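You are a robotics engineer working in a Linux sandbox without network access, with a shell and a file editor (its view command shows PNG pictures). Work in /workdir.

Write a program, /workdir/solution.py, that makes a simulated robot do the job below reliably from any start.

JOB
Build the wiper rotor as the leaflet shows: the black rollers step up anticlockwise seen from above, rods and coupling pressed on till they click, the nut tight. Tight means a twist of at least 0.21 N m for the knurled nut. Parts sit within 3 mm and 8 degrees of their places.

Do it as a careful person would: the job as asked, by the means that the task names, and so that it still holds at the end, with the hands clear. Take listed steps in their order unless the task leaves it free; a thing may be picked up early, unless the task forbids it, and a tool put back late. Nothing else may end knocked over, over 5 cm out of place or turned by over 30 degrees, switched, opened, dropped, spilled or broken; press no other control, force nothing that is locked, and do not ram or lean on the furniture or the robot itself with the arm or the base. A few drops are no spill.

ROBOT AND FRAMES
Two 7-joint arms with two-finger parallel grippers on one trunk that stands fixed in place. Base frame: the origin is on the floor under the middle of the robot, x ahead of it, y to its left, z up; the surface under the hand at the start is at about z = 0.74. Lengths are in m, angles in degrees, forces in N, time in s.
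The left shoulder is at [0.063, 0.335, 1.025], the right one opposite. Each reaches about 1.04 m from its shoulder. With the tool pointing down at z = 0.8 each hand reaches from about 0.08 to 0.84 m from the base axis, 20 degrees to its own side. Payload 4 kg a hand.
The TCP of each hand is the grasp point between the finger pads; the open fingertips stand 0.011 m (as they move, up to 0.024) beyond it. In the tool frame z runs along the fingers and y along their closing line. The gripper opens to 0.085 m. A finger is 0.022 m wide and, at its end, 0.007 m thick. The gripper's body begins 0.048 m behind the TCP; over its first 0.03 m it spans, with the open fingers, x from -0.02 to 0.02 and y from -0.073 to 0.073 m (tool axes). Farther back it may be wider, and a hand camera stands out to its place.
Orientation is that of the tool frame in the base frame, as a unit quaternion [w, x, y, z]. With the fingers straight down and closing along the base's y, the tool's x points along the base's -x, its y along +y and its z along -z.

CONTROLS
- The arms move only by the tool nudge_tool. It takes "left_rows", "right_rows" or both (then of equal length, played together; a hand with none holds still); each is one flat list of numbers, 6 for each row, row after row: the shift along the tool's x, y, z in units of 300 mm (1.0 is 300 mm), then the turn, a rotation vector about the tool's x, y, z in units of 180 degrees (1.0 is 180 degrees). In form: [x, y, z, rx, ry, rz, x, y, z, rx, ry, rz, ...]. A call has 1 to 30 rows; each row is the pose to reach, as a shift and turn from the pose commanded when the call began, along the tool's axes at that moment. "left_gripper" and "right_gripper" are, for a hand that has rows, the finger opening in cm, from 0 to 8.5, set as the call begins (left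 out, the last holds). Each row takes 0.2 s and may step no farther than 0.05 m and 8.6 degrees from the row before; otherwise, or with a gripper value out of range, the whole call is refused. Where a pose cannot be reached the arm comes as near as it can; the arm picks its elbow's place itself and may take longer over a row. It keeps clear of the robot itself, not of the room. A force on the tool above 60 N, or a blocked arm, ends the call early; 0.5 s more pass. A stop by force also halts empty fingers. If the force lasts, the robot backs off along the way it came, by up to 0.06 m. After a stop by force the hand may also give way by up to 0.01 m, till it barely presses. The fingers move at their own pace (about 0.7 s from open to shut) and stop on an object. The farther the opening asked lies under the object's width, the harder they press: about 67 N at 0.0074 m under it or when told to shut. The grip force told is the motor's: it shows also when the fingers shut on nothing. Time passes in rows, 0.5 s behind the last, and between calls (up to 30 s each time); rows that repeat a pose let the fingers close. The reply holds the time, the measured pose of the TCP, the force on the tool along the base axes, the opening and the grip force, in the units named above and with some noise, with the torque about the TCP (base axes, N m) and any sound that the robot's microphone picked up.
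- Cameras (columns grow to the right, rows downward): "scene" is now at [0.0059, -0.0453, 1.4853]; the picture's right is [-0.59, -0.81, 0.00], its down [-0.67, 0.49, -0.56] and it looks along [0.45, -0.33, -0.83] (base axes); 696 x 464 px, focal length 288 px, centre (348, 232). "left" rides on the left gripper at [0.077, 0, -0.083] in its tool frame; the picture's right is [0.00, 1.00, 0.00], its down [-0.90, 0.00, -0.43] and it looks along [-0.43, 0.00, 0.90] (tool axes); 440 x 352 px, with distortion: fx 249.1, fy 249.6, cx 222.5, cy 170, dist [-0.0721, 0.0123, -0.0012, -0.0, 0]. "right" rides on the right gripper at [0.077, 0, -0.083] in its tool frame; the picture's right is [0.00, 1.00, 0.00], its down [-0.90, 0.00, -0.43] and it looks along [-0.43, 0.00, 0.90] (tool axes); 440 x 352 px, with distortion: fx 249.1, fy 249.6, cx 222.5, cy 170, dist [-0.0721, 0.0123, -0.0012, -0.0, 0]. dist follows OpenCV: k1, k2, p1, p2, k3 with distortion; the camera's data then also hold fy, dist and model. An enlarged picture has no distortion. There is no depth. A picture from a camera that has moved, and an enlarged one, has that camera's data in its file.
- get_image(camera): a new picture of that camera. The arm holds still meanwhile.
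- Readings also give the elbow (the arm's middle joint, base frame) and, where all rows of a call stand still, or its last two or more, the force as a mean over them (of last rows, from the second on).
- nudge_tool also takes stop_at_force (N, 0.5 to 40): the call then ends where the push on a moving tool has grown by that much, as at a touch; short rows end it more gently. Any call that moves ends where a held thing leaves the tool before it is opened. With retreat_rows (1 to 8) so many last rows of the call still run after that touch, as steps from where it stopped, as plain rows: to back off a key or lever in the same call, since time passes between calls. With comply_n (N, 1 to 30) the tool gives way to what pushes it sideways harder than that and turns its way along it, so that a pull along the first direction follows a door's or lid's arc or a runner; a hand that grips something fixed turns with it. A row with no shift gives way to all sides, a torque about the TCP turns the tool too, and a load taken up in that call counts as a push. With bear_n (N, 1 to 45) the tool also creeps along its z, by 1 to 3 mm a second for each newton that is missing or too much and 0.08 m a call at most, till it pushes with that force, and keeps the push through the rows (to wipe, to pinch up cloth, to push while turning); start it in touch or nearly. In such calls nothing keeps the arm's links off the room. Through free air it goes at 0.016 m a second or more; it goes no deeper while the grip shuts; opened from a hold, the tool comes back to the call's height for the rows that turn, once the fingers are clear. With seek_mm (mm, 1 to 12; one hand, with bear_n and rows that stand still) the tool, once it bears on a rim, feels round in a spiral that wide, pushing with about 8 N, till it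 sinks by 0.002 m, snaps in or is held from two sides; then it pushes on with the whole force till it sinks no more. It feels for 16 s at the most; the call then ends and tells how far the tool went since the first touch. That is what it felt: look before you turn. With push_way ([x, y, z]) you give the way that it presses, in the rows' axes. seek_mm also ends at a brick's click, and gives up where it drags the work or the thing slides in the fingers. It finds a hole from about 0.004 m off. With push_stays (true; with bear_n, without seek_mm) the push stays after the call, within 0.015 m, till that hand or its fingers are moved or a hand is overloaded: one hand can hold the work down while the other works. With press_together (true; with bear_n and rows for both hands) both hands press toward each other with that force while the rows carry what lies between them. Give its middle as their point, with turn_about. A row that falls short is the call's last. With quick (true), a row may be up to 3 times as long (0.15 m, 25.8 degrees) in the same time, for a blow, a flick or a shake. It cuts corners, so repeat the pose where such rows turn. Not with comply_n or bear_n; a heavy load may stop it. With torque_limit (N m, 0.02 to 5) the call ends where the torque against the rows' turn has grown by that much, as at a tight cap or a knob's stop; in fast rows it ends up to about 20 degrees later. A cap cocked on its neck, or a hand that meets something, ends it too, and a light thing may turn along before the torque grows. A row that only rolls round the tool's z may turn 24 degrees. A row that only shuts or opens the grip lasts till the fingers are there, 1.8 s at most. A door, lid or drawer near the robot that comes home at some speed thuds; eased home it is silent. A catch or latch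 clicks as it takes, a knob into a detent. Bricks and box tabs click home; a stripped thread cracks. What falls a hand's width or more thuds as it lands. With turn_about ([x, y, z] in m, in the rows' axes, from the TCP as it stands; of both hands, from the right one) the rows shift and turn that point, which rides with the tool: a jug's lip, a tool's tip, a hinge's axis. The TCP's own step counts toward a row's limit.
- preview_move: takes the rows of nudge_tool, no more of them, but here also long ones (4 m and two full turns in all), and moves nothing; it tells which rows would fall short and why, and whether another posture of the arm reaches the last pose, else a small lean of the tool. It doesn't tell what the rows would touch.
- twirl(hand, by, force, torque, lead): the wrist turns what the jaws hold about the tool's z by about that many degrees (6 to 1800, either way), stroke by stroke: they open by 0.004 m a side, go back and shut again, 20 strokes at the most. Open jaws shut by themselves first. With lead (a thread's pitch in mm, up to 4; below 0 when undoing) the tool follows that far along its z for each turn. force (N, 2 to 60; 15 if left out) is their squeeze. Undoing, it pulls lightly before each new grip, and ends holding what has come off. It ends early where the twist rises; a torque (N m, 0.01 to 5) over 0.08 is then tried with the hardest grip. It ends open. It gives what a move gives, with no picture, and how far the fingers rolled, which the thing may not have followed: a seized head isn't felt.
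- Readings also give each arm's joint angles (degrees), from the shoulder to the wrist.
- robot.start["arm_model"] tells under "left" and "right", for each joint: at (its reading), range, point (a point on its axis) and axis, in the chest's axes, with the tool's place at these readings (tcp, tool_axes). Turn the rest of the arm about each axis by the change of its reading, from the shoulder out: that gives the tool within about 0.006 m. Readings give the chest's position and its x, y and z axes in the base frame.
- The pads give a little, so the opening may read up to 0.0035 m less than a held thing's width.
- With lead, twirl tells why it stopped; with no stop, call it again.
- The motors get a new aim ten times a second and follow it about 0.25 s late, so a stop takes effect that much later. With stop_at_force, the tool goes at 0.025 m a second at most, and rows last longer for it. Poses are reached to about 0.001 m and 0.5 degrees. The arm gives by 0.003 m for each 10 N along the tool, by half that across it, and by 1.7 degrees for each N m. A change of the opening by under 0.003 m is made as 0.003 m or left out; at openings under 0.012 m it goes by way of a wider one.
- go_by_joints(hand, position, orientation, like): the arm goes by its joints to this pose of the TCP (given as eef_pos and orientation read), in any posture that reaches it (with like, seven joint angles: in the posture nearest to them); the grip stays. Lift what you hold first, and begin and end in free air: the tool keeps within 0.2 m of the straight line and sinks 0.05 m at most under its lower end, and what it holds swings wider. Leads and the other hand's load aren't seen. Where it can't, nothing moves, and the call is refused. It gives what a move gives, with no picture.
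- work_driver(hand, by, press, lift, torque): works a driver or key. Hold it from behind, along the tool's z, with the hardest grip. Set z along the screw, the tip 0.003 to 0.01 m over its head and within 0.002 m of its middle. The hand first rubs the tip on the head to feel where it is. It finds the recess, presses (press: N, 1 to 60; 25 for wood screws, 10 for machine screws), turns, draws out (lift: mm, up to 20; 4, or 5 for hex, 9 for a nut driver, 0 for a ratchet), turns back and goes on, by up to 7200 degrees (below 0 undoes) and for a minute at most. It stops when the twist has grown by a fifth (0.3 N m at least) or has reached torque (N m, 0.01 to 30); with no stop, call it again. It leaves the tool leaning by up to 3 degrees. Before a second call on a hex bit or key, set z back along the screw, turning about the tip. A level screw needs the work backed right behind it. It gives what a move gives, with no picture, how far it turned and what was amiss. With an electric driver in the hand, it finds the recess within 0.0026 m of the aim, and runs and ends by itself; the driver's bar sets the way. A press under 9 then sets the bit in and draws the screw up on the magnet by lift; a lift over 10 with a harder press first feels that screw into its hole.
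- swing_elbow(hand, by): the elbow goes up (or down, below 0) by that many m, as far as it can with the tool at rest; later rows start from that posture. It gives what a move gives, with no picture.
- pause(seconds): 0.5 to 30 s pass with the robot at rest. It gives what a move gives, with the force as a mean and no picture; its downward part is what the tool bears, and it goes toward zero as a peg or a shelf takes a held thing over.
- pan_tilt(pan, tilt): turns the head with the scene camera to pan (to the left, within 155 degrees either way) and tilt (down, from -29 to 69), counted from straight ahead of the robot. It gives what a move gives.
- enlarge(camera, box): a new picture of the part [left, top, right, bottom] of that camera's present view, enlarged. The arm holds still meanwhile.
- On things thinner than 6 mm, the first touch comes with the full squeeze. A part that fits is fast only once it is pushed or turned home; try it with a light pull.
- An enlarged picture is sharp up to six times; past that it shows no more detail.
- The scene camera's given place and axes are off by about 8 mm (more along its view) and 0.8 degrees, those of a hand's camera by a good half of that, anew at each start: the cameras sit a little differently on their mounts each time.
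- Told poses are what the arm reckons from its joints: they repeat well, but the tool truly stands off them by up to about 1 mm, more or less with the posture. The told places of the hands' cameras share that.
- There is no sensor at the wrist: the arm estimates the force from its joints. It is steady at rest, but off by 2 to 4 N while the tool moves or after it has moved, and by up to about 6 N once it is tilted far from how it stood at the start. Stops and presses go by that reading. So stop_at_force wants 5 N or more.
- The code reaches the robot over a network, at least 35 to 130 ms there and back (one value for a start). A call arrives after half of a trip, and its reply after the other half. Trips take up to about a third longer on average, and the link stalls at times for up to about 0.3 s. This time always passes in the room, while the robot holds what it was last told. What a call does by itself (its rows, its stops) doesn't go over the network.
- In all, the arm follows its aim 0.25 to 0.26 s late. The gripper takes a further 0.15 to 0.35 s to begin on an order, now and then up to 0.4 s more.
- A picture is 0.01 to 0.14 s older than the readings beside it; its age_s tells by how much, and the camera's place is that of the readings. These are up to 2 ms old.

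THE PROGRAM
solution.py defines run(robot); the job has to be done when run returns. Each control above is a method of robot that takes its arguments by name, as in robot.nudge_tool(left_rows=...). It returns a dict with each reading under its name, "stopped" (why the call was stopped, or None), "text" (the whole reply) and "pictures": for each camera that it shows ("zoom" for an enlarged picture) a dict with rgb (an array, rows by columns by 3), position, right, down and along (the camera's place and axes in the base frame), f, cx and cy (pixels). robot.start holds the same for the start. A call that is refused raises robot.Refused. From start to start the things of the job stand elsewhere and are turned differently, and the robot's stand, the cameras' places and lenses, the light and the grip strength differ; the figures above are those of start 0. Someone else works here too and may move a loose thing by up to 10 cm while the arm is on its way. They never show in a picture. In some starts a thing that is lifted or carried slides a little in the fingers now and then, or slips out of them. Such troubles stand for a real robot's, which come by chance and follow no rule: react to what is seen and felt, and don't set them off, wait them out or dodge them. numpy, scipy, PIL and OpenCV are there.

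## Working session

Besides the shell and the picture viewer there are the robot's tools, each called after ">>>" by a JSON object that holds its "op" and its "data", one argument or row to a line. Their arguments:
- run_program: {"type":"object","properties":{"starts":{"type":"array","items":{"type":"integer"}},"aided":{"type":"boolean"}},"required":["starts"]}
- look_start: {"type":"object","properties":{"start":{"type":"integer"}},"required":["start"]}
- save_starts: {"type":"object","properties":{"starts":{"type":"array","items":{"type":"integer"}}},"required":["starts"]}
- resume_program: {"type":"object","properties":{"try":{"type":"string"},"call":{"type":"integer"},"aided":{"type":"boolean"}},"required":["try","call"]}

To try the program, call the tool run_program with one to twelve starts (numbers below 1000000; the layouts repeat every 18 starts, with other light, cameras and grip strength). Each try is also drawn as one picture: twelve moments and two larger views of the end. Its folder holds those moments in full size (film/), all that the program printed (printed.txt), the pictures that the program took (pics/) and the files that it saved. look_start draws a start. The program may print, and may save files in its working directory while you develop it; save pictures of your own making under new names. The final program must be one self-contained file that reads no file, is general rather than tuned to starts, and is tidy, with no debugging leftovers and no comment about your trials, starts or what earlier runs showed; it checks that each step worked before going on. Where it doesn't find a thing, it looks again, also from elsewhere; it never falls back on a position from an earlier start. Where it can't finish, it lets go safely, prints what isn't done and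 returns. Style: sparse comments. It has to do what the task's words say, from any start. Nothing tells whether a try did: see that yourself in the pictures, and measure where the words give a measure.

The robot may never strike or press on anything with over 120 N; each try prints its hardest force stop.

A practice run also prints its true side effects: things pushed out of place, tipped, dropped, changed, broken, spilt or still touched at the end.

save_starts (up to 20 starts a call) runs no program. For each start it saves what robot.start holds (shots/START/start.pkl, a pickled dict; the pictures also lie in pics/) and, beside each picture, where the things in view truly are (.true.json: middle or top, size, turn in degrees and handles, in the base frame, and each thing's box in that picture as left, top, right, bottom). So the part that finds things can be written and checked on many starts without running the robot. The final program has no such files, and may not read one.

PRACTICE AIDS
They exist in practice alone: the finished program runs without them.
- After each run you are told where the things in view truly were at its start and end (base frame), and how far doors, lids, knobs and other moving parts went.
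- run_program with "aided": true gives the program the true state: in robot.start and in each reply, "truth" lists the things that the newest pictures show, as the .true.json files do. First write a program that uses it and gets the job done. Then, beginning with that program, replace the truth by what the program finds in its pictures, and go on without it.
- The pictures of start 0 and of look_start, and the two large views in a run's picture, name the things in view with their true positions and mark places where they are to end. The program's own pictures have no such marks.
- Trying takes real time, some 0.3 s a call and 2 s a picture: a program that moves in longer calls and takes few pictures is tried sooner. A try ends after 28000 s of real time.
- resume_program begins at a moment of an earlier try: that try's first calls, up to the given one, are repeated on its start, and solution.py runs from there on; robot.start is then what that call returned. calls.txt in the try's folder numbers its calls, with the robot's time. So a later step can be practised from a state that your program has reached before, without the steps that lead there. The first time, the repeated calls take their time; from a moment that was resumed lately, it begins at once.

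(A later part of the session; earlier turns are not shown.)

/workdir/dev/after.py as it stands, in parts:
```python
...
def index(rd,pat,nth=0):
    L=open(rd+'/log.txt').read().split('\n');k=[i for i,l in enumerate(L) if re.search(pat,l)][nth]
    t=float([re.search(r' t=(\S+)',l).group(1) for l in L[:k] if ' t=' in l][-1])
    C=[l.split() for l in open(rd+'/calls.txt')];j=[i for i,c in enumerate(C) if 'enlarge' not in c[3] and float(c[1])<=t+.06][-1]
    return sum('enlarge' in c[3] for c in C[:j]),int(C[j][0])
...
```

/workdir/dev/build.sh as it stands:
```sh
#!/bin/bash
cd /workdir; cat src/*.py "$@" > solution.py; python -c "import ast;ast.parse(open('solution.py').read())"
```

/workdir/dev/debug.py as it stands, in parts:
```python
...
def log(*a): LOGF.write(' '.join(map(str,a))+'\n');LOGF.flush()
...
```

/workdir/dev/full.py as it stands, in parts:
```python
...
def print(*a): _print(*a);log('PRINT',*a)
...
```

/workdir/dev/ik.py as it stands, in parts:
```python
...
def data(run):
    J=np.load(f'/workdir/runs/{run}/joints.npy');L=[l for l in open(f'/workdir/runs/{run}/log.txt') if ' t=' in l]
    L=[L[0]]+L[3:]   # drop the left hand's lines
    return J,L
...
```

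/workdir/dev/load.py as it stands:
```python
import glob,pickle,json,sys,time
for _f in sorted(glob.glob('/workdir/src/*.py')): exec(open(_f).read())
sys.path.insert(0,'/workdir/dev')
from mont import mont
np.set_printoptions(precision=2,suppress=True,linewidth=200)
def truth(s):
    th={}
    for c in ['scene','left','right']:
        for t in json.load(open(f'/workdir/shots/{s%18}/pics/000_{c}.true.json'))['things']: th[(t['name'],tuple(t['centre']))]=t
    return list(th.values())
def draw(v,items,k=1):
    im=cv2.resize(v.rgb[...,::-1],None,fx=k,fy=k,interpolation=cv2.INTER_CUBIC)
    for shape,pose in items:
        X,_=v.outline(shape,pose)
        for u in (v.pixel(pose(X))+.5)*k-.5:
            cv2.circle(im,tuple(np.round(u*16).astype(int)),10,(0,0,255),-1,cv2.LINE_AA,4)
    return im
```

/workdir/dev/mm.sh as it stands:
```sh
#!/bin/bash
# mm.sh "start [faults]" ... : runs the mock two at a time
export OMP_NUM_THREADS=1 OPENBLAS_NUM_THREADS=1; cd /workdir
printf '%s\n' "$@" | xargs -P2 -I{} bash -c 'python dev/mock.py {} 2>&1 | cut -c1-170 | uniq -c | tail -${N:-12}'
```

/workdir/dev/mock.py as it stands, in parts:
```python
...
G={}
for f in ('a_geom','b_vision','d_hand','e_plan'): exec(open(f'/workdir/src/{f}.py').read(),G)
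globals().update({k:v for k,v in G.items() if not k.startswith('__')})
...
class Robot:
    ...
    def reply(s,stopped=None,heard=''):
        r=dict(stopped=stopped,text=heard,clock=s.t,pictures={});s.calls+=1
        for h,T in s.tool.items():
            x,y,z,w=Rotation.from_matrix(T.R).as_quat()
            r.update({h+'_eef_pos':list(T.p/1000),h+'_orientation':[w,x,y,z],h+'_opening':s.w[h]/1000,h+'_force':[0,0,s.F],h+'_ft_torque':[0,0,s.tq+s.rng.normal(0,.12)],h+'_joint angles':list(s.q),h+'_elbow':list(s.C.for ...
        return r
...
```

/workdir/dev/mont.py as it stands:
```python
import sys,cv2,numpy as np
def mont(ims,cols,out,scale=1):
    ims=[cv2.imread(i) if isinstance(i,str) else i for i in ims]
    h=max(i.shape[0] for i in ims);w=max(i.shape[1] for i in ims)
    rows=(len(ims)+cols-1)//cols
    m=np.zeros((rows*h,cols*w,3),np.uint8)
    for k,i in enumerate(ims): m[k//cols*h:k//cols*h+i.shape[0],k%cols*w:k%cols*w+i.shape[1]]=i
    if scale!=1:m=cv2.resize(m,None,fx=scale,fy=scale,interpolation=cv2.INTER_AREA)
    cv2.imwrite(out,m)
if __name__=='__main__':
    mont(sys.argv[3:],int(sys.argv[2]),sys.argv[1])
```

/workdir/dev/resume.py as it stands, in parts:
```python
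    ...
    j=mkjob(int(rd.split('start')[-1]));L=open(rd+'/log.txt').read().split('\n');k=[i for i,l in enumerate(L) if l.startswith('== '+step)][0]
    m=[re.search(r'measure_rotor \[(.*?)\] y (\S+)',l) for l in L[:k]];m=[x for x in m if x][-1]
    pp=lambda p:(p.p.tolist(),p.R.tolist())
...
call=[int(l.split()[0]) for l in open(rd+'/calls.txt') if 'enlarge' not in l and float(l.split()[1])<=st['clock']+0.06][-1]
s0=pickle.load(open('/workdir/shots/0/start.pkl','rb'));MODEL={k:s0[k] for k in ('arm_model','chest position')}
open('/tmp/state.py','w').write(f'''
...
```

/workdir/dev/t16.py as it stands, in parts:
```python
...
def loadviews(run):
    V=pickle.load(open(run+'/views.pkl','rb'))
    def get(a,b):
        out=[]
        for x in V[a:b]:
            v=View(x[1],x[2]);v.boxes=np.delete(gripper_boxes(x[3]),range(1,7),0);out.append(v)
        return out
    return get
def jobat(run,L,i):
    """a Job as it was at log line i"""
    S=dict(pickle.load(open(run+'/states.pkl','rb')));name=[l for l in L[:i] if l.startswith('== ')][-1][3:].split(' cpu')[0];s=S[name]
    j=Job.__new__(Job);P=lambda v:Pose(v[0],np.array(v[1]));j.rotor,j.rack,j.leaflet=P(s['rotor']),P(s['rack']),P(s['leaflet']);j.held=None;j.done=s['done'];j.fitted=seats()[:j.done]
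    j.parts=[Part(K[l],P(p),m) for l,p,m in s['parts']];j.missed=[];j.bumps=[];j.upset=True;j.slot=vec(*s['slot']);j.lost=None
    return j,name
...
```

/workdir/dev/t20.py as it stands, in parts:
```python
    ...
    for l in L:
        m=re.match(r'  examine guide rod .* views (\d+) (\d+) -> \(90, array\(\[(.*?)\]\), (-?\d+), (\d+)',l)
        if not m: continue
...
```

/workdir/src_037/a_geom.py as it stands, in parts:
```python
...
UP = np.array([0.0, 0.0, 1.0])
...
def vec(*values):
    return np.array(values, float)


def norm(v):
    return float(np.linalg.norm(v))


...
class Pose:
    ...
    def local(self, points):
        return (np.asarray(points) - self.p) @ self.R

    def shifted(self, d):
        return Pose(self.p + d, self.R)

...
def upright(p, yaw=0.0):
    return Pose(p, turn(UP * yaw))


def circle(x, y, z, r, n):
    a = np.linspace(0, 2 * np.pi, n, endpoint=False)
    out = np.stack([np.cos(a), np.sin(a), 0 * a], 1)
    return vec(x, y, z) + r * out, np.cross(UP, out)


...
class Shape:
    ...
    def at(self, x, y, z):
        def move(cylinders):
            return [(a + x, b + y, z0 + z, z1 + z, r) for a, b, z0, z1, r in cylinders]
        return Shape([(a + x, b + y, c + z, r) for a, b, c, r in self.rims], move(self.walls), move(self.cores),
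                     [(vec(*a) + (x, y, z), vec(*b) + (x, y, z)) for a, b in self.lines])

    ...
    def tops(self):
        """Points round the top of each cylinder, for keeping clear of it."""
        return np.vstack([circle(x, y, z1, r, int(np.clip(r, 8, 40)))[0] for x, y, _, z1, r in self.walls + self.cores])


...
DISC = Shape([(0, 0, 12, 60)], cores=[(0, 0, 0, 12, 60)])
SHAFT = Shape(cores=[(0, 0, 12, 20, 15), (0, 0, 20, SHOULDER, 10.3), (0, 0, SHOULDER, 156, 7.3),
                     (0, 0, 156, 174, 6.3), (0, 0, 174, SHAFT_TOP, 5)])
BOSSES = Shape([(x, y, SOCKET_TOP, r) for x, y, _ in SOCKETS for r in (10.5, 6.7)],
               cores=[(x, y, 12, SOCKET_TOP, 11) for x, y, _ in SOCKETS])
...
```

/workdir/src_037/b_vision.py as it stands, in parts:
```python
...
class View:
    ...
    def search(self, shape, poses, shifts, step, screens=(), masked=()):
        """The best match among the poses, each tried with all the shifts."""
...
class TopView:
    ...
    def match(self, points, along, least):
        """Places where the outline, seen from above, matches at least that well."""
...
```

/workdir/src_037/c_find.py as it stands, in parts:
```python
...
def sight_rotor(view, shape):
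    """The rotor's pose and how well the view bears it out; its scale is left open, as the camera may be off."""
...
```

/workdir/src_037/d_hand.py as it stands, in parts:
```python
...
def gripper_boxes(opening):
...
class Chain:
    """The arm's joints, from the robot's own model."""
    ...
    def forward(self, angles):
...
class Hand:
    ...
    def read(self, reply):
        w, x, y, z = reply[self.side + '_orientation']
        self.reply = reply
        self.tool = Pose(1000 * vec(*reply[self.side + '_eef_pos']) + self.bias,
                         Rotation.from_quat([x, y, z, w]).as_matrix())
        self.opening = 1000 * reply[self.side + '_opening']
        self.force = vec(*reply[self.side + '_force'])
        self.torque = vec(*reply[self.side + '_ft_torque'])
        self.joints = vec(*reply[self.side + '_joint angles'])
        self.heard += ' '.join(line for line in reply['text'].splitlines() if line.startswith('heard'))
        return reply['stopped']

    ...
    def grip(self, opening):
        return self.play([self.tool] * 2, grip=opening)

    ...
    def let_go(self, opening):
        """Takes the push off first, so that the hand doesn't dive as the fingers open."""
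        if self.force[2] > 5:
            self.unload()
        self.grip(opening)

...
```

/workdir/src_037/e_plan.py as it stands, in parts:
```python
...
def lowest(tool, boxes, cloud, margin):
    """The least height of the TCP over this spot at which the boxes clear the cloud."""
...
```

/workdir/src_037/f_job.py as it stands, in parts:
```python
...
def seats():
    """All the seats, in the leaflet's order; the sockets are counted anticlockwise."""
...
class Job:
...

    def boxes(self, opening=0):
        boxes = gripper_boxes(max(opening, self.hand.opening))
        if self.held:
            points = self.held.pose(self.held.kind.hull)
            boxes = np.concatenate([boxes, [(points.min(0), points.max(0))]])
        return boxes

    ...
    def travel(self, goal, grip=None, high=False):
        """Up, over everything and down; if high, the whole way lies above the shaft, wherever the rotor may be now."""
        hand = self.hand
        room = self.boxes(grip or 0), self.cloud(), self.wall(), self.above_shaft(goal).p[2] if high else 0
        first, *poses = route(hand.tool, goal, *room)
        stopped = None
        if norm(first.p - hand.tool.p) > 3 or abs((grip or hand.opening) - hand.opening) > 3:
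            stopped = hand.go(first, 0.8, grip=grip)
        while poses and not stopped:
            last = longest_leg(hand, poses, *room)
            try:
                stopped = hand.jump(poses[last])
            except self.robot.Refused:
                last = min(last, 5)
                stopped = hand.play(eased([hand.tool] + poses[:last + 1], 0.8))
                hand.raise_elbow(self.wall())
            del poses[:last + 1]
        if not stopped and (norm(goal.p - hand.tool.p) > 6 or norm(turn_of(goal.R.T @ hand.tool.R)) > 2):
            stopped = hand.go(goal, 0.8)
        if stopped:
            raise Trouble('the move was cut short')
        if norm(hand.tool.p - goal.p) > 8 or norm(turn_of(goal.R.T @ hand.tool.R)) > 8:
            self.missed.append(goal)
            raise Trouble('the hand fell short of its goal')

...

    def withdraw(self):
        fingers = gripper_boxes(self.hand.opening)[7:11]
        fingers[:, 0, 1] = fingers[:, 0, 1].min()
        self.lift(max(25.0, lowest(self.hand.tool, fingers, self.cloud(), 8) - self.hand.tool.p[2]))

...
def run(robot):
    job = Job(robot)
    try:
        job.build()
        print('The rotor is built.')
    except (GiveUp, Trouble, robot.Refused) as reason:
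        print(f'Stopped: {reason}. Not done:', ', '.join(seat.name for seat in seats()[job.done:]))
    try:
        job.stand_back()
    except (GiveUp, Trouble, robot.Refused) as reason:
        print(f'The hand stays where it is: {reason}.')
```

```bash
cd /workdir && sed -n 190,250p runs/037_start131/log.txt | cut -c1-190; cat runs/03[57]_start*/log.txt | grep -o "heard.*" | sort | uniq -c
```

```text
jump<travel<pick t=249.0 [ 526.1 -143.8  973.9] F [0.4 0.  2. ] w 40.3 g 0  [24 31  0 78  6 73 70]
jump<travel<pick t=251.5 [595.2 -54.3 814.3] F [0.  0.9 1.6] w 40.3 g 0  [36 68  1 39 16 92 42]
play<go<travel t=252.5 [595.1 -55.4 805.3] F [-0.8  1.   1.9] w 40.3 g 0 
  [29] fit pinpoint [592.4 -63.3 740.2] y -0.0 d [0.3 0.4 0.2] [-0.  0. -0.] sup 0.94
play<go<pick t=253.8 [594.2 -53.  787.3] F [0.4 0.5 1.4] w 40.3 g 0 
play<go<pick t=255.1 [594.2 -54.2 769. ] F [0.5 0.3 0. ] w 40.3 g 0 
play<grip<pick t=256.6 [594.2 -54.3 769.1] F [0.5 0.4 0.2] w 26.0 g 56 
play<go<lift t=257.8 [594.2 -54.3 793.6] F [-0.5  0.  -0.3] w 26.0 g 56 
play<go<travel t=259.2 [593.8 -54.3 829.4] F [0.4 0.3 0.9] w 26.0 g 55 
jump<travel<carry t=260.6 [593.6 -53.9 829.7] F [-0.4  0.5  0.5] w 26.0 g 55  [38 61 -1 51 22 83 52]
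play<go<travel t=262.4 [594.4 -54.4 971.3] F [1.5 0.5 0.8] w 26.0 g 55 
jump<travel<carry t=264.5 [501.4 -85.6 971.4] F [0.6 0.9 0.9] w 26.0 g 55  [40 40 -2 68 22 88 50]
  [30] fit measure_rotor [ 481.6 -132.7  740.5] y 61.6 d [-0.3 -0.1  0.2] [-0.  -0.   0.3] sup 0.91
  [31] fit see_held [502.9 -94.6 942.9] y -83.9 d [-0.2  0.   0.6] [ 0.1 -0.1  0. ] sup 0.95 0.92 0.97 0.96
play<line_up<_l t=266.2 [502.2 -84.7 912.6] F [1.1 1.1 0.3] w 26.0 g 56 
  lined [215.   0.] foot [  0.8  -0.2 114.7] grip [ 4.   0.  29.4]
  gap 114.7
play<go<insert t=271.8 [501.2 -85.  797.9] F [0.2 0.1 2.5] w 26.0 g 55 4 (right hand): the force on the tool changed by as much as 
  gap 0.1
  gap 0.1
  gap 0.1
play<grip<let_go t=273.2 [501.2 -85.  797.9] F [0.4 0.1 2.1] w 36.3 g 0 
play<go<lift t=275.2 [501.5 -85.  910.8] F [ 1.1 -0.3  0.2] w 36.3 g 0 
  [32] fit sighted [501.9 -93.7 769.4] y 61.6 d [-0.   0.7 -0.1] [-0.  0. -0.] sup 0.88
== white roller in layer 1 of rod B cpu 29
  grasp [ 355.9 -101.3  740. ] [np.float64(1.7320045612948076) <<run_path>.Pose object at 0x7ff2d573b7d0>]
play<go<travel t=277.3 [500.9 -85.  957.9] F [ 0.5 -0.3  1.8] w 40.3 g 0 
jump<travel<pick t=279.6 [407.7 -95.6 925.4] F [0.6 0.7 0.7] w 40.3 g 0  [37 28  0 94  4 66 21]
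jump<travel<pick t=281.1 [376.5 -99.1 887.6] F [ 0.  -0.1  1.9] w 40.3 g 0  [ 38  25   1 107   0  52  11]
jump<travel<pick t=282.8 [ 355.3 -101.4  824.1] F [ 0.  -0.5  1.8] w 40.3 g 0  [ 38  28   0 118   0  34   3]
  [33] fit pinpoint [348.2 -95.7 740. ] y 0.0 d [0. 0. 0.] [0. 0. 0.] sup 0.01
play<go<travel t=284.5 [ 356.  -101.2  824.8] F [ 0.  -0.6  2. ] w 85.3 g 0 
jump<travel<survey t=287.6 [ 320.1 -169.8 1120.6] F [ 0.  -0.6  1.3] w 85.3 g 0  [ 37  -6   1  99   5  80 -37]
jump<travel<survey t=289.6 [ 470.3 -170.4 1119.7] F [1.2 0.2 0.5] w 85.3 g 0  [ 24  12   0  80   3  81 -24]
jump<travel<survey t=291.9 [ 620.2 -169.8 1119.6] F [0.5 0.  0.9] w 85.3 g 0  [ 18  33   2  48   1  92 -16]
  stock True trim [ 1.7  5.2 12.3  0.1  0.2 -0. ] distr(497,-274,1.0) white(378,-155,1.0) white(439,4,1.0) white(474,111,1.0) top s(425,-397,1.0) knurl(228,-291,1.0) coupl(299,-244,1.0) whit
  round distr0(497,-274,1.0) white0(378,-155,1.0) white0(439,4,1.0) white0(474,111,1.0) top s0(425,-397,1.0) knurl0(228,-291,1.0) coupl0(299,-244,1.0) white0(206,78,1.0) white0(326,-10,1.0) 
PRINT white roller in layer 1 of rod B: the white roller is not where it was
  grasp [ 378.5 -155.6  740. ] [np.float64(1.8337716651419758) <<run_path>.Pose object at 0x7ff2d552f710>]
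play<go<travel t=305.5 [ 619.7 -169.8 1120.3] F [1.2 0.9 1.1] w 39.7 g 0 
jump<travel<pick t=308.6 [ 462.3 -160.9  936.5] F [ 1.1 -0.7  1.9] w 39.7 g 0  [ 21  22  -1 101   0  54   9]
jump<travel<pick t=310.6 [ 378.3 -155.1  824.3] F [ 0.1 -0.3  0.8] w 40.3 g 0  [ 28  28  -1 120   1  33  20]
  [34] fit pinpoint [ 378.3 -155.   740.9] y -0.0 d [0.5 0.6 0.9] [-0.  0. -0.] sup 0.93
play<go<pick t=311.9 [ 378.4 -155.5  805. ] F [-0.6  0.3  1.9] w 39.7 g 0 
play<go<pick t=313.5 [ 378.1 -155.2  777.8] F [1.1 0.5 1.9] w 39.7 g 0 
play<grip<pick t=315.1 [ 378.1 -155.2  778. ] F [1.1 0.6 2.3] w 25.7 g 56 
play<go<lift t=316.2 [ 378.2 -154.4  803.1] F [ 1.2 -0.6  0.6] w 25.7 g 55 
play<go<travel t=318.3 [ 378.  -155.1  969.6] F [1.2 0.1 1.2] w 25.7 g 56 
jump<travel<carry t=320.5 [ 437.2 -135.4  969.4] F [-0.1  0.2  0.9] w 25.7 g 55  [27 20  0 96  0 64 -6]
  [35] fit measure_rotor [ 476.  -137.6  739.9] y 61.9 d [-0.4 -0.3 -0.1] [-0.  -0.   0.4] sup 0.33
  [36] fit measure_rotor [ 477.8 -136.1  740.5] y 59.0 d [ 0.3 -0.2  0.5] [-0.  -0.  -0.4] sup 0.35
PRINT white roller in layer 1 of rod B: the rotor is not where it was
play<go<travel t=324.9 [ 437.  -136.2  987.3] F [0.7 0.4 0.8] w 25.7 g 56 
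jump<travel<carry t=326.3 [ 425.6 -152.8  969.5] F [-0.3  0.1  1. ] w 25.7 g 56  [ 26  18   0 100   0  62   7]
  [37] fit measure_rotor [ 469.5 -142.9  740.3] y 72.9 d [-0.2 -0.4  0.3] [-0.  0. -0.] sup 0.85
  [38] fit see_held [ 425.9 -153.   932. ] y -147.1 d [ 0.3  0.1 -0.2] [ 0.1 -0.2  0. ] sup 0.91 0.94 0.90 0.96
play<line_up<_l t=327.8 [ 427.1 -152.3  920.4] F [0.6 0.4 1.1] w 25.7 g 56 
  lined [140.   28.4] foot [  0.8  -0.4 113.8] grip [ 0.1  0.  37.3]
  gap 113.8
play<go<insert t=331.8 [ 426.5 -153.2  835.4] F [ 1.3 -1.4  2. ] w 25.7 g 56 
  gap 28.8
     95 heard: snap
      3 heard: thud
      1 heard: thud [ 30  25   1  88  -1  68 -65]
      1 heard: thud [17 29  0 81  0 70  1]
```

```bash
cd /workdir && cat > dev/t24.py <<'E'
"""t24.py run line0 line1: clearance between gripper and rotor along joint-linear paths"""
import sys,re,pickle
exec(''.join(open('/workdir/src/'+f).read() for f in sorted(__import__('os').listdir('/workdir/src')) if f.endswith('.py')))
np.set_printoptions(precision=1,suppress=True,linewidth=200)
rd=sys.argv[1];a,b=map(int,sys.argv[2:4])
s0=pickle.load(open('/workdir/shots/0/start.pkl','rb'));ch=Chain(s0,'right')
J=np.load(rd+'/joints.npy');L=open(rd+'/log.txt').read().split('\n')
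rows=[(i,l) for i,l in enumerate(L) if re.match(r'\S+<\S+<\S+ t=',l)]
k=0;idx={}
for i,l in rows:
    p=vec(*re.search(r'\[(.*?)\]',l).group(1).split())
    if k<len(J) and norm(J[k,:3]-p)<0.2: idx[i]=k;k+=1
m=[re.search(r'measure_rotor \[(.*?)\] y (\S+)',l) for l in L[:a]];m=[x for x in m if x][-1]
rot=upright(vec(*m.group(1).split()),float(m.group(2)))
names=[s.name for s in seats()];n=names.index([l for l in L[:a] if l.startswith('== ')][-1][3:].split(' cpu')[0])
built=sum([s.kind.shape.at(*s.foot) for s in seats()[:n]],DISC+BOSSES+SHAFT)
P=rot(np.vstack([circle(x,y,z,r,16)[0] for x,y,z0,z1,r in built.walls+built.cores for z in np.linspace(z0,z1,2+int((z1-z0)/4))]))
for i in sorted(idx):
    if a<=i<b:
        k=idx[i];w=float(re.search(r' w (\S+)',L[i]).group(1));B=gripper_boxes(w);best=(1e9,)
        e0=J[k-1,:3]-ch.forward(J[k-1,12:19])[0].p;e1=J[k,:3]-ch.forward(J[k,12:19])[0].p
        for t in np.linspace(0,1,60):
            T=ch.forward(J[k-1,12:19]*(1-t)+t*J[k,12:19])[0].shifted(e0*(1-t)+e1*t);q=T.local(P)[:,None]
            d=np.linalg.norm(np.maximum(0,np.maximum(B[:,0]-q,q-B[:,1])),axis=2);u,v=np.unravel_index(d.argmin(),d.shape)
            best=min(best,(d.min(),t,v,rot.local(P[u])),key=price)
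        print(L[i][:62],'clear %.1f t %.2f box %d'%best[:3],best[3])
E
python dev/t24.py runs/037_start131 216 240
```

```text
jump<travel<pick t=279.6 [407.7 -95.6 925.4] F [0.6 0.7 0.7] w clear 15.4 t 0.53 box 7 [  3.5   3.5 181.2]
jump<travel<pick t=281.1 [376.5 -99.1 887.6] F [ 0.  -0.1  1.9 clear 24.1 t 0.46 box 9 [-22.   41.1 139.5]
jump<travel<pick t=282.8 [ 355.3 -101.4  824.1] F [ 0.  -0.5   clear 15.7 t 0.39 box 13 [-22.   41.1 139.5]
play<go<travel t=284.5 [ 356.  -101.2  824.8] F [ 0.  -0.6  2. clear 22.1 t 1.00 box 13 [-26.6  40.  121.8]
jump<travel<survey t=287.6 [ 320.1 -169.8 1120.6] F [ 0.  -0.6 clear 22.1 t 0.00 box 13 [-26.6  40.  121.8]
jump<travel<survey t=289.6 [ 470.3 -170.4 1119.7] F [1.2 0.2 0 clear 175.6 t 1.00 box 8 [ -1.9   4.6 192. ]
jump<travel<survey t=291.9 [ 620.2 -169.8 1119.6] F [0.5 0.  0 clear 175.6 t 0.00 box 8 [ -1.9   4.6 192. ]
play<go<travel t=305.5 [ 619.7 -169.8 1120.3] F [1.2 0.9 1.1]  clear 206.9 t 0.00 box 8 [  1.9  -4.6 192. ]
jump<travel<pick t=308.6 [ 462.3 -160.9  936.5] F [ 1.1 -0.7   clear 0.0 t 0.90 box 8 [ -1.9   4.6 192. ]
jump<travel<pick t=310.6 [ 378.3 -155.1  824.3] F [ 0.1 -0.3   clear 0.0 t 0.29 box 8 [-19.2  39.3 139.5]
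play<go<pick t=311.9 [ 378.4 -155.5  805. ] F [-0.6  0.3  1.9] clear 16.3 t 1.00 box 5 [  1.9   4.6 192. ]
play<go<pick t=313.5 [ 378.1 -155.2  777.8] F [1.1 0.5 1.9] w  clear 12.0 t 0.61 box 3 [-18.5  41.6 133.5]
play<grip<pick t=315.1 [ 378.1 -155.2  778. ] F [1.1 0.6 2.3]  clear 12.5 t 1.00 box 3 [-18.5  41.6 125.7]
play<go<lift t=316.2 [ 378.2 -154.4  803.1] F [ 1.2 -0.6  0.6] clear 12.5 t 0.00 box 3 [-18.5  41.6 125.7]
play<go<travel t=318.3 [ 378.  -155.1  969.6] F [1.2 0.1 1.2]  clear 16.5 t 0.00 box 5 [  1.9   4.6 192. ]
jump<travel<carry t=320.5 [ 437.2 -135.4  969.4] F [-0.1  0.2  clear 29.7 t 1.00 box 7 [ -3.5   3.5 192. ]
```

```bash
cd /workdir && cat dev/t16.py | head -50; cat >> dev/t24.py <<'E'
if len(sys.argv)>4:
    i=int(sys.argv[4]);k=idx[i];T=Pose(J[k,:3],J[k,3:12].reshape(3,3));print(L[i],T.R,T.yaw,rot.p,rot.yaw)
    for mg in (0,9,18): print(mg,lowest(T,gripper_boxes(40),rot(built.tops()),mg))
    F=ch.forward(J[k,12:19])[0];print(F.p,F.R*100,T.R*100)
E
grep -n "t=308.6" runs/037_start131/log.txt; python dev/t24.py runs/037_start131 229 231 229
```

```text
exec(open('/workdir/dev/load.py').read())
import re
K={k.label:k for k in LOOSE+[ROD]};K5={k[:5]:v for k,v in K.items()}
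def loadviews(run):
    V=pickle.load(open(run+'/views.pkl','rb'))
    def get(a,b):
        out=[]
        for x in V[a:b]:
            v=View(x[1],x[2]);v.boxes=np.delete(gripper_boxes(x[3]),range(1,7),0);out.append(v)
        return out
    return get
def jobat(run,L,i):
    """a Job as it was at log line i"""
    S=dict(pickle.load(open(run+'/states.pkl','rb')));name=[l for l in L[:i] if l.startswith('== ')][-1][3:].split(' cpu')[0];s=S[name]
    j=Job.__new__(Job);P=lambda v:Pose(v[0],np.array(v[1]));j.rotor,j.rack,j.leaflet=P(s['rotor']),P(s['rack']),P(s['leaflet']);j.held=None;j.done=s['done'];j.fitted=seats()[:j.done]
    j.parts=[Part(K[l],P(p),m) for l,p,m in s['parts']];j.missed=[];j.bumps=[];j.upset=True;j.slot=vec(*s['slot']);j.lost=None
    return j,name
def cases(pattern):
    for run in sorted(glob.glob('/workdir/runs/'+pattern)):
        L=open(run+'/log.txt').read().split('\n');get=loadviews(run)
        for i,l in enumerate(L):
            m=re.match(r'  examine (.*?) (\d+) \[(.*?)\] (\S+) views (\d+) (\d+) -> (.*)',l)
            if not m or m[5]==m[6]: continue
            kind=K[m[1]];mid=vec(*m[3].split());j,name=jobat(run,L,i)
            stock=[x for x in L[:i] if x.startswith('  stock')][-1];now=[vec(float(x),float(y),BENCH) for a,x,y in re.findall(r'([a-z][a-z ]{4})\d*\((-?\d+),(-?\d+),',stock)]
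            j.parts=[p for p in j.parts if norm((p.middle-mid)[:2])>15 and (p.kind is ROD and p.pose.p[1]<j.slot[1]-70 or any(norm((p.pose.p-q)[:2])<8 for q in now))]
            yaw=0
            if kind is ROD:
                y=[re.search(r' y (\S+)',x) for x in L[i-3:i] if 'fit settle' in x];yaw=float(y[-1][1]) if y else 0
            yield run[14:],int(m[5]),get(int(m[5]),int(m[6])),Part(kind,kind.at_rest(vec(*mid[:2],BENCH),yaw,int(m[2]))),j,m[7]
if __name__=='__main__':
    out=[]
    for run,a,views,part,j,res in cases(sys.argv[1]):
        screens=j.screens()+[p.screen for p in j.parts];kind=part.kind;spot=vec(*part.middle[:2],BENCH)
        if kind is ROD: best=settle(views,kind,spot,bearing(part.pose.R[:,2]),90,screens,20)
        else:
            if res=='None': continue
            r=re.match(r'\((\d+), array.*\), (-?\d+), ',res);best=settle(views,kind,spot,int(r[2]),int(r[1]),screens,8)
        out.append((kind.label,res=='None',round(best.merit,2),run[9:],a))
    for k in K:
        print(k,[(m,r,a) if m<.85 else m for kk,no,m,r,a in sorted(out) if kk==k and not no],'NONE',[(m,r,a) for kk,no,m,r,a in sorted(out) if kk==k and no])
230:jump<travel<pick t=308.6 [ 462.3 -160.9  936.5] F [ 1.1 -0.7  1.9] w 39.7 g 0  [ 21  22  -1 101   0  54   9]
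jump<travel<pick t=308.6 [ 462.3 -160.9  936.5] F [ 1.1 -0.7   clear 0.0 t 0.90 box 8 [ -1.9   4.6 192. ]
jump<travel<pick t=310.6 [ 378.3 -155.1  824.3] F [ 0.1 -0.3   clear 0.0 t 0.29 box 8 [-19.2  39.3 139.5]
jump<travel<pick t=308.6 [ 462.3 -160.9  936.5] F [ 1.1 -0.7  1.9] w 39.7 g 0  [ 21  22  -1 101   0  54   9] [[ 0.9  0.5  0. ]
 [ 0.5 -0.9  0. ]
 [ 0.  -0.  -1. ]] 31.212333595935977 [ 481.6 -132.7  740.5] 61.599999999999994
0 896.1593040073731
9 911.2632020769206
18 971.0627667919932
[ 462.  -160.3  936.3] [[ 85.4  51.8   4.2]
 [ 51.7 -85.5   2.7]
 [  5.   -0.2 -99.9]] [[ 85.4  51.8   4.1]
 [ 51.8 -85.5   2.6]
 [  4.8  -0.1 -99.9]]
```

```bash
cd /workdir && cat dev/load.py; cat > /tmp/x.py <<'E'
exec(open('/workdir/dev/t16.py').read().split("if __name__")[0])
run='/workdir/runs/037_start131';L=open(run+'/log.txt').read().split('\n');get=loadviews(run)
V=pickle.load(open(run+'/views.pkl','rb'));ks=[k for k,x in enumerate(V) if x[0]==34];print(ks)
j,name=jobat(run,L,228);print(j.rotor.p,j.rotor.yaw)
for v in get(ks[0],ks[-1]):
    s,p=sight_rotor(v,j.built());print('%.2f'%s,p and (p.p,round(p.yaw)))
E
python /tmp/x.py
```

```text
import glob,pickle,json,sys,time
for _f in sorted(glob.glob('/workdir/src/*.py')): exec(open(_f).read())
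sys.path.insert(0,'/workdir/dev')
from mont import mont
np.set_printoptions(precision=2,suppress=True,linewidth=200)
def truth(s):
    th={}
    for c in ['scene','left','right']:
        for t in json.load(open(f'/workdir/shots/{s%18}/pics/000_{c}.true.json'))['things']: th[(t['name'],tuple(t['centre']))]=t
    return list(th.values())
def draw(v,items,k=1):
    im=cv2.resize(v.rgb[...,::-1],None,fx=k,fy=k,interpolation=cv2.INTER_CUBIC)
    for shape,pose in items:
        X,_=v.outline(shape,pose)
        for u in (v.pixel(pose(X))+.5)*k-.5:
            cv2.circle(im,tuple(np.round(u*16).astype(int)),10,(0,0,255),-1,cv2.LINE_AA,4)
    return im
[40, 41, 42, 43, 44, 45, 46]
[ 481.59 -132.73  740.46] 61.60792884608482
0.90 (array([ 481.48, -134.68,  740.  ]), 61)
0.00 None
0.85 (array([ 481.59, -133.73,  740.  ]), 62)
0.00 None
0.00 None
0.31 (array([ 709.77, -239.26,  740.  ]), 86)
```

```bash
cd /workdir && grep -n "self.boxes(" src/f_job.py && python - <<'E'
p='/workdir/src/f_job.py';s=open(p).read()
a='''    def boxes(self, opening=0):
        boxes = gripper_boxes(max(opening, self.hand.opening))
'''
b='''    def boxes(self, grip=None):
        """The room that the hand takes with what it holds, now and at the opening grip."""
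        boxes = gripper_boxes(self.hand.opening)
        if grip:
            boxes = np.concatenate([boxes, gripper_boxes(grip)[7:]])
'''
assert a in s;s=s.replace(a,b).replace('self.boxes(grip or 0)','self.boxes(grip)');open(p,'w').write(s)
E
cat > dev/t25.py <<'E'
"""t25.py pattern: low clearances between gripper and rotor on all travel moves"""
exec(open('/workdir/dev/load.py').read())
import re
np.set_printoptions(precision=0,suppress=True,linewidth=200)
s0=pickle.load(open('/workdir/shots/0/start.pkl','rb'));ch=Chain(s0,'right');names=[s.name for s in seats()]
for rd in sorted(glob.glob('/workdir/runs/'+sys.argv[1])):
    J=np.load(rd+'/joints.npy');L=open(rd+'/log.txt').read().split('\n');k=0;rot=None;n=0;w0=85;out=[]
    for i,l in enumerate(L):
        if l.startswith('== ') and l[3:].split(' cpu')[0] in names:
            n=names.index(l[3:].split(' cpu')[0]);built=sum([s.kind.shape.at(*s.foot) for s in seats()[:n]],DISC+BOSSES+SHAFT)
            P0=np.vstack([circle(x,y,z,r,12)[0] for x,y,z0,z1,r in built.walls+built.cores for z in np.linspace(z0,z1,2+int((z1-z0)/8))])
        m=re.search(r'measure_rotor \[(.*?)\] y (\S+).*sup (\S+)',l)
        if m and float(m[3])>.5: rot=upright(vec(*m[1].split()),float(m[2]))
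        if not re.match(r'\S+<\S+<\S+ t=',l): continue
        p=vec(*re.search(r'\[(.*?)\]',l).group(1).split())
        if k>=len(J) or norm(J[k,:3]-p)>0.2: continue
        k+=1;w=float(re.search(r' w (\S+)',l)[1]);wp,w0=w0,w
        if rot is None or n==0 or not re.match(r'jump|play<go<(travel|lift|pick)|play<travel',l): continue
        a,b=J[k-2],J[k-1];P=rot(P0);B=gripper_boxes(w);best=(1e9,)
        e0=a[:3]-ch.forward(a[12:19])[0].p;e1=b[:3]-ch.forward(b[12:19])[0].p
        for t in np.linspace(0,1,4+int(norm(a[:3]-b[:3])/8+abs(a[18]-b[18])/6))[1:]:
            T=ch.forward(a[12:19]*(1-t)+t*b[12:19])[0].shifted(e0*(1-t)+e1*t) if l.startswith('jump') else Pose(a[:3]*(1-t)+t*b[:3],b[3:12].reshape(3,3))
            if norm(T.p-rot.p-100*UP)>300: continue
            q=T.local(P)[:,None]
            d=np.linalg.norm(np.maximum(0,np.maximum(B[:,0]-q,q-B[:,1])),axis=2);u,v=np.unravel_index(d.argmin(),d.shape)
            best=min(best,(d.min(),t,v,rot.local(P[u])),key=price)
        if best[0]<(6 if l.startswith('jump') else 1.5): print(rd[14:],i+1,names[n][:14],l.split(' [')[0],'clear %.1f t %.2f box %d'%best[:3],best[3],flush=True)
E
export OMP_NUM_THREADS=1; (python dev/t25.py '035_*' > /tmp/a1.txt &  python dev/t25.py '037_*' > /tmp/a2.txt; wait); cat /tmp/a1.txt /tmp/a2.txt | wc -l;  cat /tmp/a1.txt /tmp/a2.txt | head -70
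```

```text
137:        room = self.boxes(grip or 0), self.cloud(), self.wall(), self.above_shaft(goal).p[2] if high else 0
162:        height = 50 + extent(goal.R, self.boxes())[2]
164:        cost, short = self.crowding(low, self.boxes(), self.cloud(), 0)
185:        cost, short = self.crowding(tool, self.boxes(), self.cloud(), 0)
697:        for aside in sorted(asides, key=lambda t: round(self.crowding(t, self.boxes(), self.cloud(), 0)[0] / 3, 0))[:2]:
9
035_start112 97 guide rod B jump<travel<pick t=244.1 clear 1.0 t 0.42 box 8 [ -0.  -5. 192.]
035_start113 496 knurled nut jump<travel<pick t=595.8 clear 5.7 t 0.17 box 8 [  3.   4. 192.]
035_start115 488 knurled nut jump<travel<pick t=549.5 clear 4.5 t 0.31 box 8 [ -5.  -0. 192.]
035_start117 558 knurled nut jump<travel<pick t=807.4 clear 5.5 t 0.27 box 8 [  4.   3. 192.]
035_start118 479 knurled nut jump<travel<pick t=602.3 clear 4.4 t 0.27 box 8 [  2.   4. 192.]
035_start120 543 knurled nut jump<travel<pick t=759.8 clear 5.5 t 0.33 box 8 [ -4.   2. 192.]
037_start124 147 thrust ring on jump<travel<pick t=204.2 clear 6.0 t 0.50 box 18 [ -4.  -2. 192.]
037_start131 230 white roller i jump<travel<pick t=308.6 clear 0.0 t 0.92 box 8 [ -0.   5. 192.]
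037_start131 231 white roller i jump<travel<pick t=310.6 clear 0.0 t 0.32 box 8 [-22.  41. 140.]
```

```bash
cd /workdir && python - <<'E'
def rep(f,a,b):
    p='/workdir/src/'+f+'.py';s=open(p).read();assert s.count(a)==1,(f,a,s.count(a));open(p,'w').write(s.replace(a,b))
rep('d_hand','''        self.force = vec(''','''        self.gripping = self.opening > 3 and reply[self.side + '_grasp_force'] > 10
        self.force = vec(''')
rep('f_job','''    def withdraw(self):
''','''    def withdraw(self):
        if self.hand.gripping:
            self.hand.let_go(self.hand.opening + 10)
''')
rep('f_job','''    except (GiveUp, Trouble, robot.Refused) as reason:
        print(f'Stopped''','''    except Exception as reason:
        print(f'Stopped''')
rep('f_job','''    except (GiveUp, Trouble, robot.Refused) as reason:
        print(f'The hand''','''    except Exception as reason:
        print(f'The hand''')
E
grep -n "grasp_force" dev/mock.py | cut -c1-200
for d in runs/0{14,17,18,20,21,25,26,34,35,37}_start*; do grep -H "not where it was" $d/printed.txt | head -1; done | sed 's/runs\///; s/\/printed.txt//' | awk -F: '{print $1": "$2":"$3}' | sort -t_ -k2 -u | cut -c1-110; cat runs/03[57]*/log.txt | grep "<withdraw\|<lift" | awk '{for(i=1;i<=NF;i++) if($i=="w") print int($(i+1)/10)*10, ($(i+3)>10)}' | sort | uniq -c
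```

```text
67:            r.update({h+'_eef_pos':list(T.p/1000),h+'_orientation':[w,x,y,z],h+'_opening':s.w[h]/1000,h+'_force':[0,0,s.F],h+'_ft_torque':[0,0,s.tq+s.rng.normal(0,.12)],h+'_joint angles':list(s.q),
017_start0: white roller in layer 1 of rod B: the white roller is not where it was
034_start100: calibrating the camera the rotor is not where it was:
034_start102: calibrating the camera the rotor is not where it was:
034_start103: distributor dish the distributor dish is not where it was:
034_start104: white roller in layer 1 of rod B the white roller is not where it was:
034_start106: thrust ring on rod A the thrust ring is not where it was:
034_start109: black roller in layer 3 of rod C the top spider is not where it was:
026_start10: calibrating the camera the rotor is not where it was:
018_start10: thrust ring on rod A: the thrust ring is not where it was
034_start110: top spider the top spider is not where it was:
035_start112: white roller in layer 3 of rod A: the white roller is not where it was
035_start113: white roller in layer 2 of rod A: the white roller is not where it was
035_start117: calibrating the camera: the rotor is not where it was
035_start119: calibrating the camera: the rotor is not where it was
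026_start11: top spider the rotor is not where it was:
021_start11: white roller in layer 1 of rod B: the white roller is not where it was
035_start122: thrust ring on rod A: the thrust ring is not where it was
035_start123: white roller in layer 3 of rod A: the white roller is not where it was
037_start124: calibrating the camera: the rotor is not where it was
037_start126: white roller in layer 1 of rod B: the white roller is not where it was
037_start131: white roller in layer 1 of rod B: the white roller is not where it was
037_start133: calibrating the camera: the rotor is not where it was
037_start135: knurled nut: the knurled nut is not where it was
025_start13: thrust ring on rod A: the thrust ring is not where it was
025_start19: knurled nut: the knurled nut is not where it was
025_start21: thrust ring on rod B: the thrust ring is not where it was
026_start2: white roller in layer 2 of rod A the white roller is not where it was:
021_start31: white roller in layer 1 of rod C: the white roller is not where it was
017_start3: white roller in layer 3 of rod B: the white roller is not where it was
014_start4: calibrating the camera: the rotor is not where it was
020_start4: white roller in layer 2 of rod C: the white roller is not where it was
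026_start9: thrust ring on rod A the thrust ring is not where it was:
     81 0 1
     60 10 0
     23 10 1
     15 20 0
    307 20 1
    292 30 0
     66 30 1
    104 40 0
     48 50 0
     25 50 1
     24 60 0
      1 80 0
```

```bash
cd /workdir && sed -n 67p dev/mock.py | cut -c190-420; dev/build.sh dev/debug.py dev/full.py; time dev/mm.sh '16 drop9' 13
```

```text
st(s.q),h+'_elbow':list(s.C.forward(s.q)[1][3]/1000),h+'_grasp_force':50})
      1 The nut took a twist of about 0.33 N m.
      1 The rotor is built.
      1 MOCK end 13 on 19 / 19 t 828 jumps 89 calls 488 pics 157 real 128
Still running in the background as job /tmp/bash_jobs.1000/fe29e321a5f8 (pid 13404).
```

```bash
cd /workdir && ls mock; grep -E "PRINT|^==" mock/16*/log.txt | tail -8; tail -3 mock/16*/log.txt | cut -c1-200; ps aux | grep mock | head -5; sed -n 55,66p dev/mock.py | cut -c1-220; grep -n "def nudge_tool" -A16 dev/mock.py | cut -c1-220
```

```text
0
1
12
13
14
15
16
2
3
4
5
6
8
9
PRINT white roller in layer 3 of rod B: the fingers did not get hold of the white roller
PRINT white roller in layer 3 of rod B: the fingers did not get hold of the white roller
PRINT white roller in layer 3 of rod B: the fingers did not get hold of the white roller
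PRINT white roller in layer 3 of rod B: the fingers did not get hold of the white roller
== black roller in layer 3 of rod C cpu 517
== top spider cpu 519
== distributor dish cpu 521
== knurled nut cpu 523
  [178] fit measure_rotor [593.8 -99.9 739.7] y 112.9 d [-0.  -0.1  0.2] [0. 0. 0.] sup 0.91
  spin -0.0 wound 2150 tq 0.12 F [0.  0.  7.2] rotor [593.8 -99.9 739.7] yaw 112.9 z 924.4
play<follow<turn t=1374.1 [593.8 -99.9 924.3] F [0.  0.  7.2] w 30.5 g 50 
agent    13413  0.0  0.0   3660  2408 ?        S    05:43   0:00 xargs -P2 -I{} bash -c python dev/mock.py {} 2>&1 | cut -c1-170 | uniq -c | tail -${N:-12}
agent    13414  0.0  0.1   5260  4144 ?        S    05:43   0:00 bash -c python dev/mock.py 16 drop9 2>&1 | cut -c1-170 | uniq -c | tail -${N:-12}
agent    13457  0.0  0.0   4320  2640 ?        S    05:53   0:00 grep mock
        s.rack=upright(min(rods,key=lambda p:p[1])-(0,60,0));s.leaf=s.rack*upright((50,-45,0));s.things+=[Thing(ROD,upright(s.rack(q))) for q in RACK_SLOTS]
        for k in LOOSE:
            while sum(t.kind is k for t in s.things)<k.count:
                p=s.rack((s.rng.uniform(-400,0),s.rng.uniform(-200,330),0))
                if min(norm(p-t.pose.p)-30*(t.kind is SPIDER) for t in s.things)>62 and norm(p-s.rotor.p)>100: s.things.append(Thing(k,upright(p)))
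        s.tool={};s.w={'left':85,'right':85};s.t=0;s.held=None;s.F=0;s.tq=0;s.calls=0;s.pics=0;s.trim=np.r_[s.rng.normal(0,2.5,3),s.rng.normal(0,.3,3)];s.picks=0;s.carry=0;s.sunk=0
        s.C=Chain(s.start,'right');s.q=vec(*s.start['right_joint angles']);s.hits=set()
        for h in s.w: w,x,y,z=s.start[h+'_orientation'];s.tool[h]=Pose(1000*vec(*s.start[h+'_eef_pos']),Rotation.from_quat([x,y,z,w]).as_matrix())
    def reply(s,stopped=None,heard=''):
        r=dict(stopped=stopped,text=heard,clock=s.t,pictures={});s.calls+=1
        for h,T in s.tool.items():
            x,y,z,w=Rotation.from_matrix(T.R).as_quat()
98:    def nudge_tool(s,left_rows=None,right_rows=None,left_gripper=None,right_gripper=None,stop_at_force=None,quick=False,torque_limit=None,bear_n=None,push_way=None,seek_mm=None):
99-        if bear_n:
100-            s.F=bear_n;s.sunk=bear_n/1.2*bool(s.held);s.t+=1.4;return s.reply(None,'heard: snap' if bear_n>(20 if not s.held else 13) else '')
101-        h='left' if left_rows else 'right';rows=np.array(left_rows or right_rows).reshape(-1,6);assert 1<=len(rows)<=30
102-        O=s.tool[h].shifted(-s.sunk*UP*(h=='right'));P=[O]+[O*Pose(300*r[:3],turn(180*r[3:])) for r in rows]
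103-        for a,b in zip(P,P[1:]):
104-            v=turn_of(a.R.T@b.R);lim=3 if quick else 1
105-            if norm(b.p-a.p)>50*lim or norm(v)>(24 if norm(v[:2])<.01 else 8.6*lim): print('MOCK refused',norm(b.p-a.p),v);raise s.Refused('row')
106-        s.t+=.2*len(rows)+.6
107-        if h=='left':
108-            s.tool[h]=P[-1];return s.reply()
109-        if right_gripper is not None: s.grip(10*right_gripper)
110-        heard='';F0=s.F;tq0=s.tq
111-        for a,b in zip(P,P[1:]):
112-            sp=posture(b)
113-            if sp[0]>734 or abs(sp[2])>175 or sp[1]>120: print('MOCK posture',np.round(sp),b.p.round())
114-            n=1+int(max(norm(b.p-a.p)/(.5 if stop_at_force else 50),norm(turn_of(a.R.T@b.R))/3*bool(torque_limit)))
```

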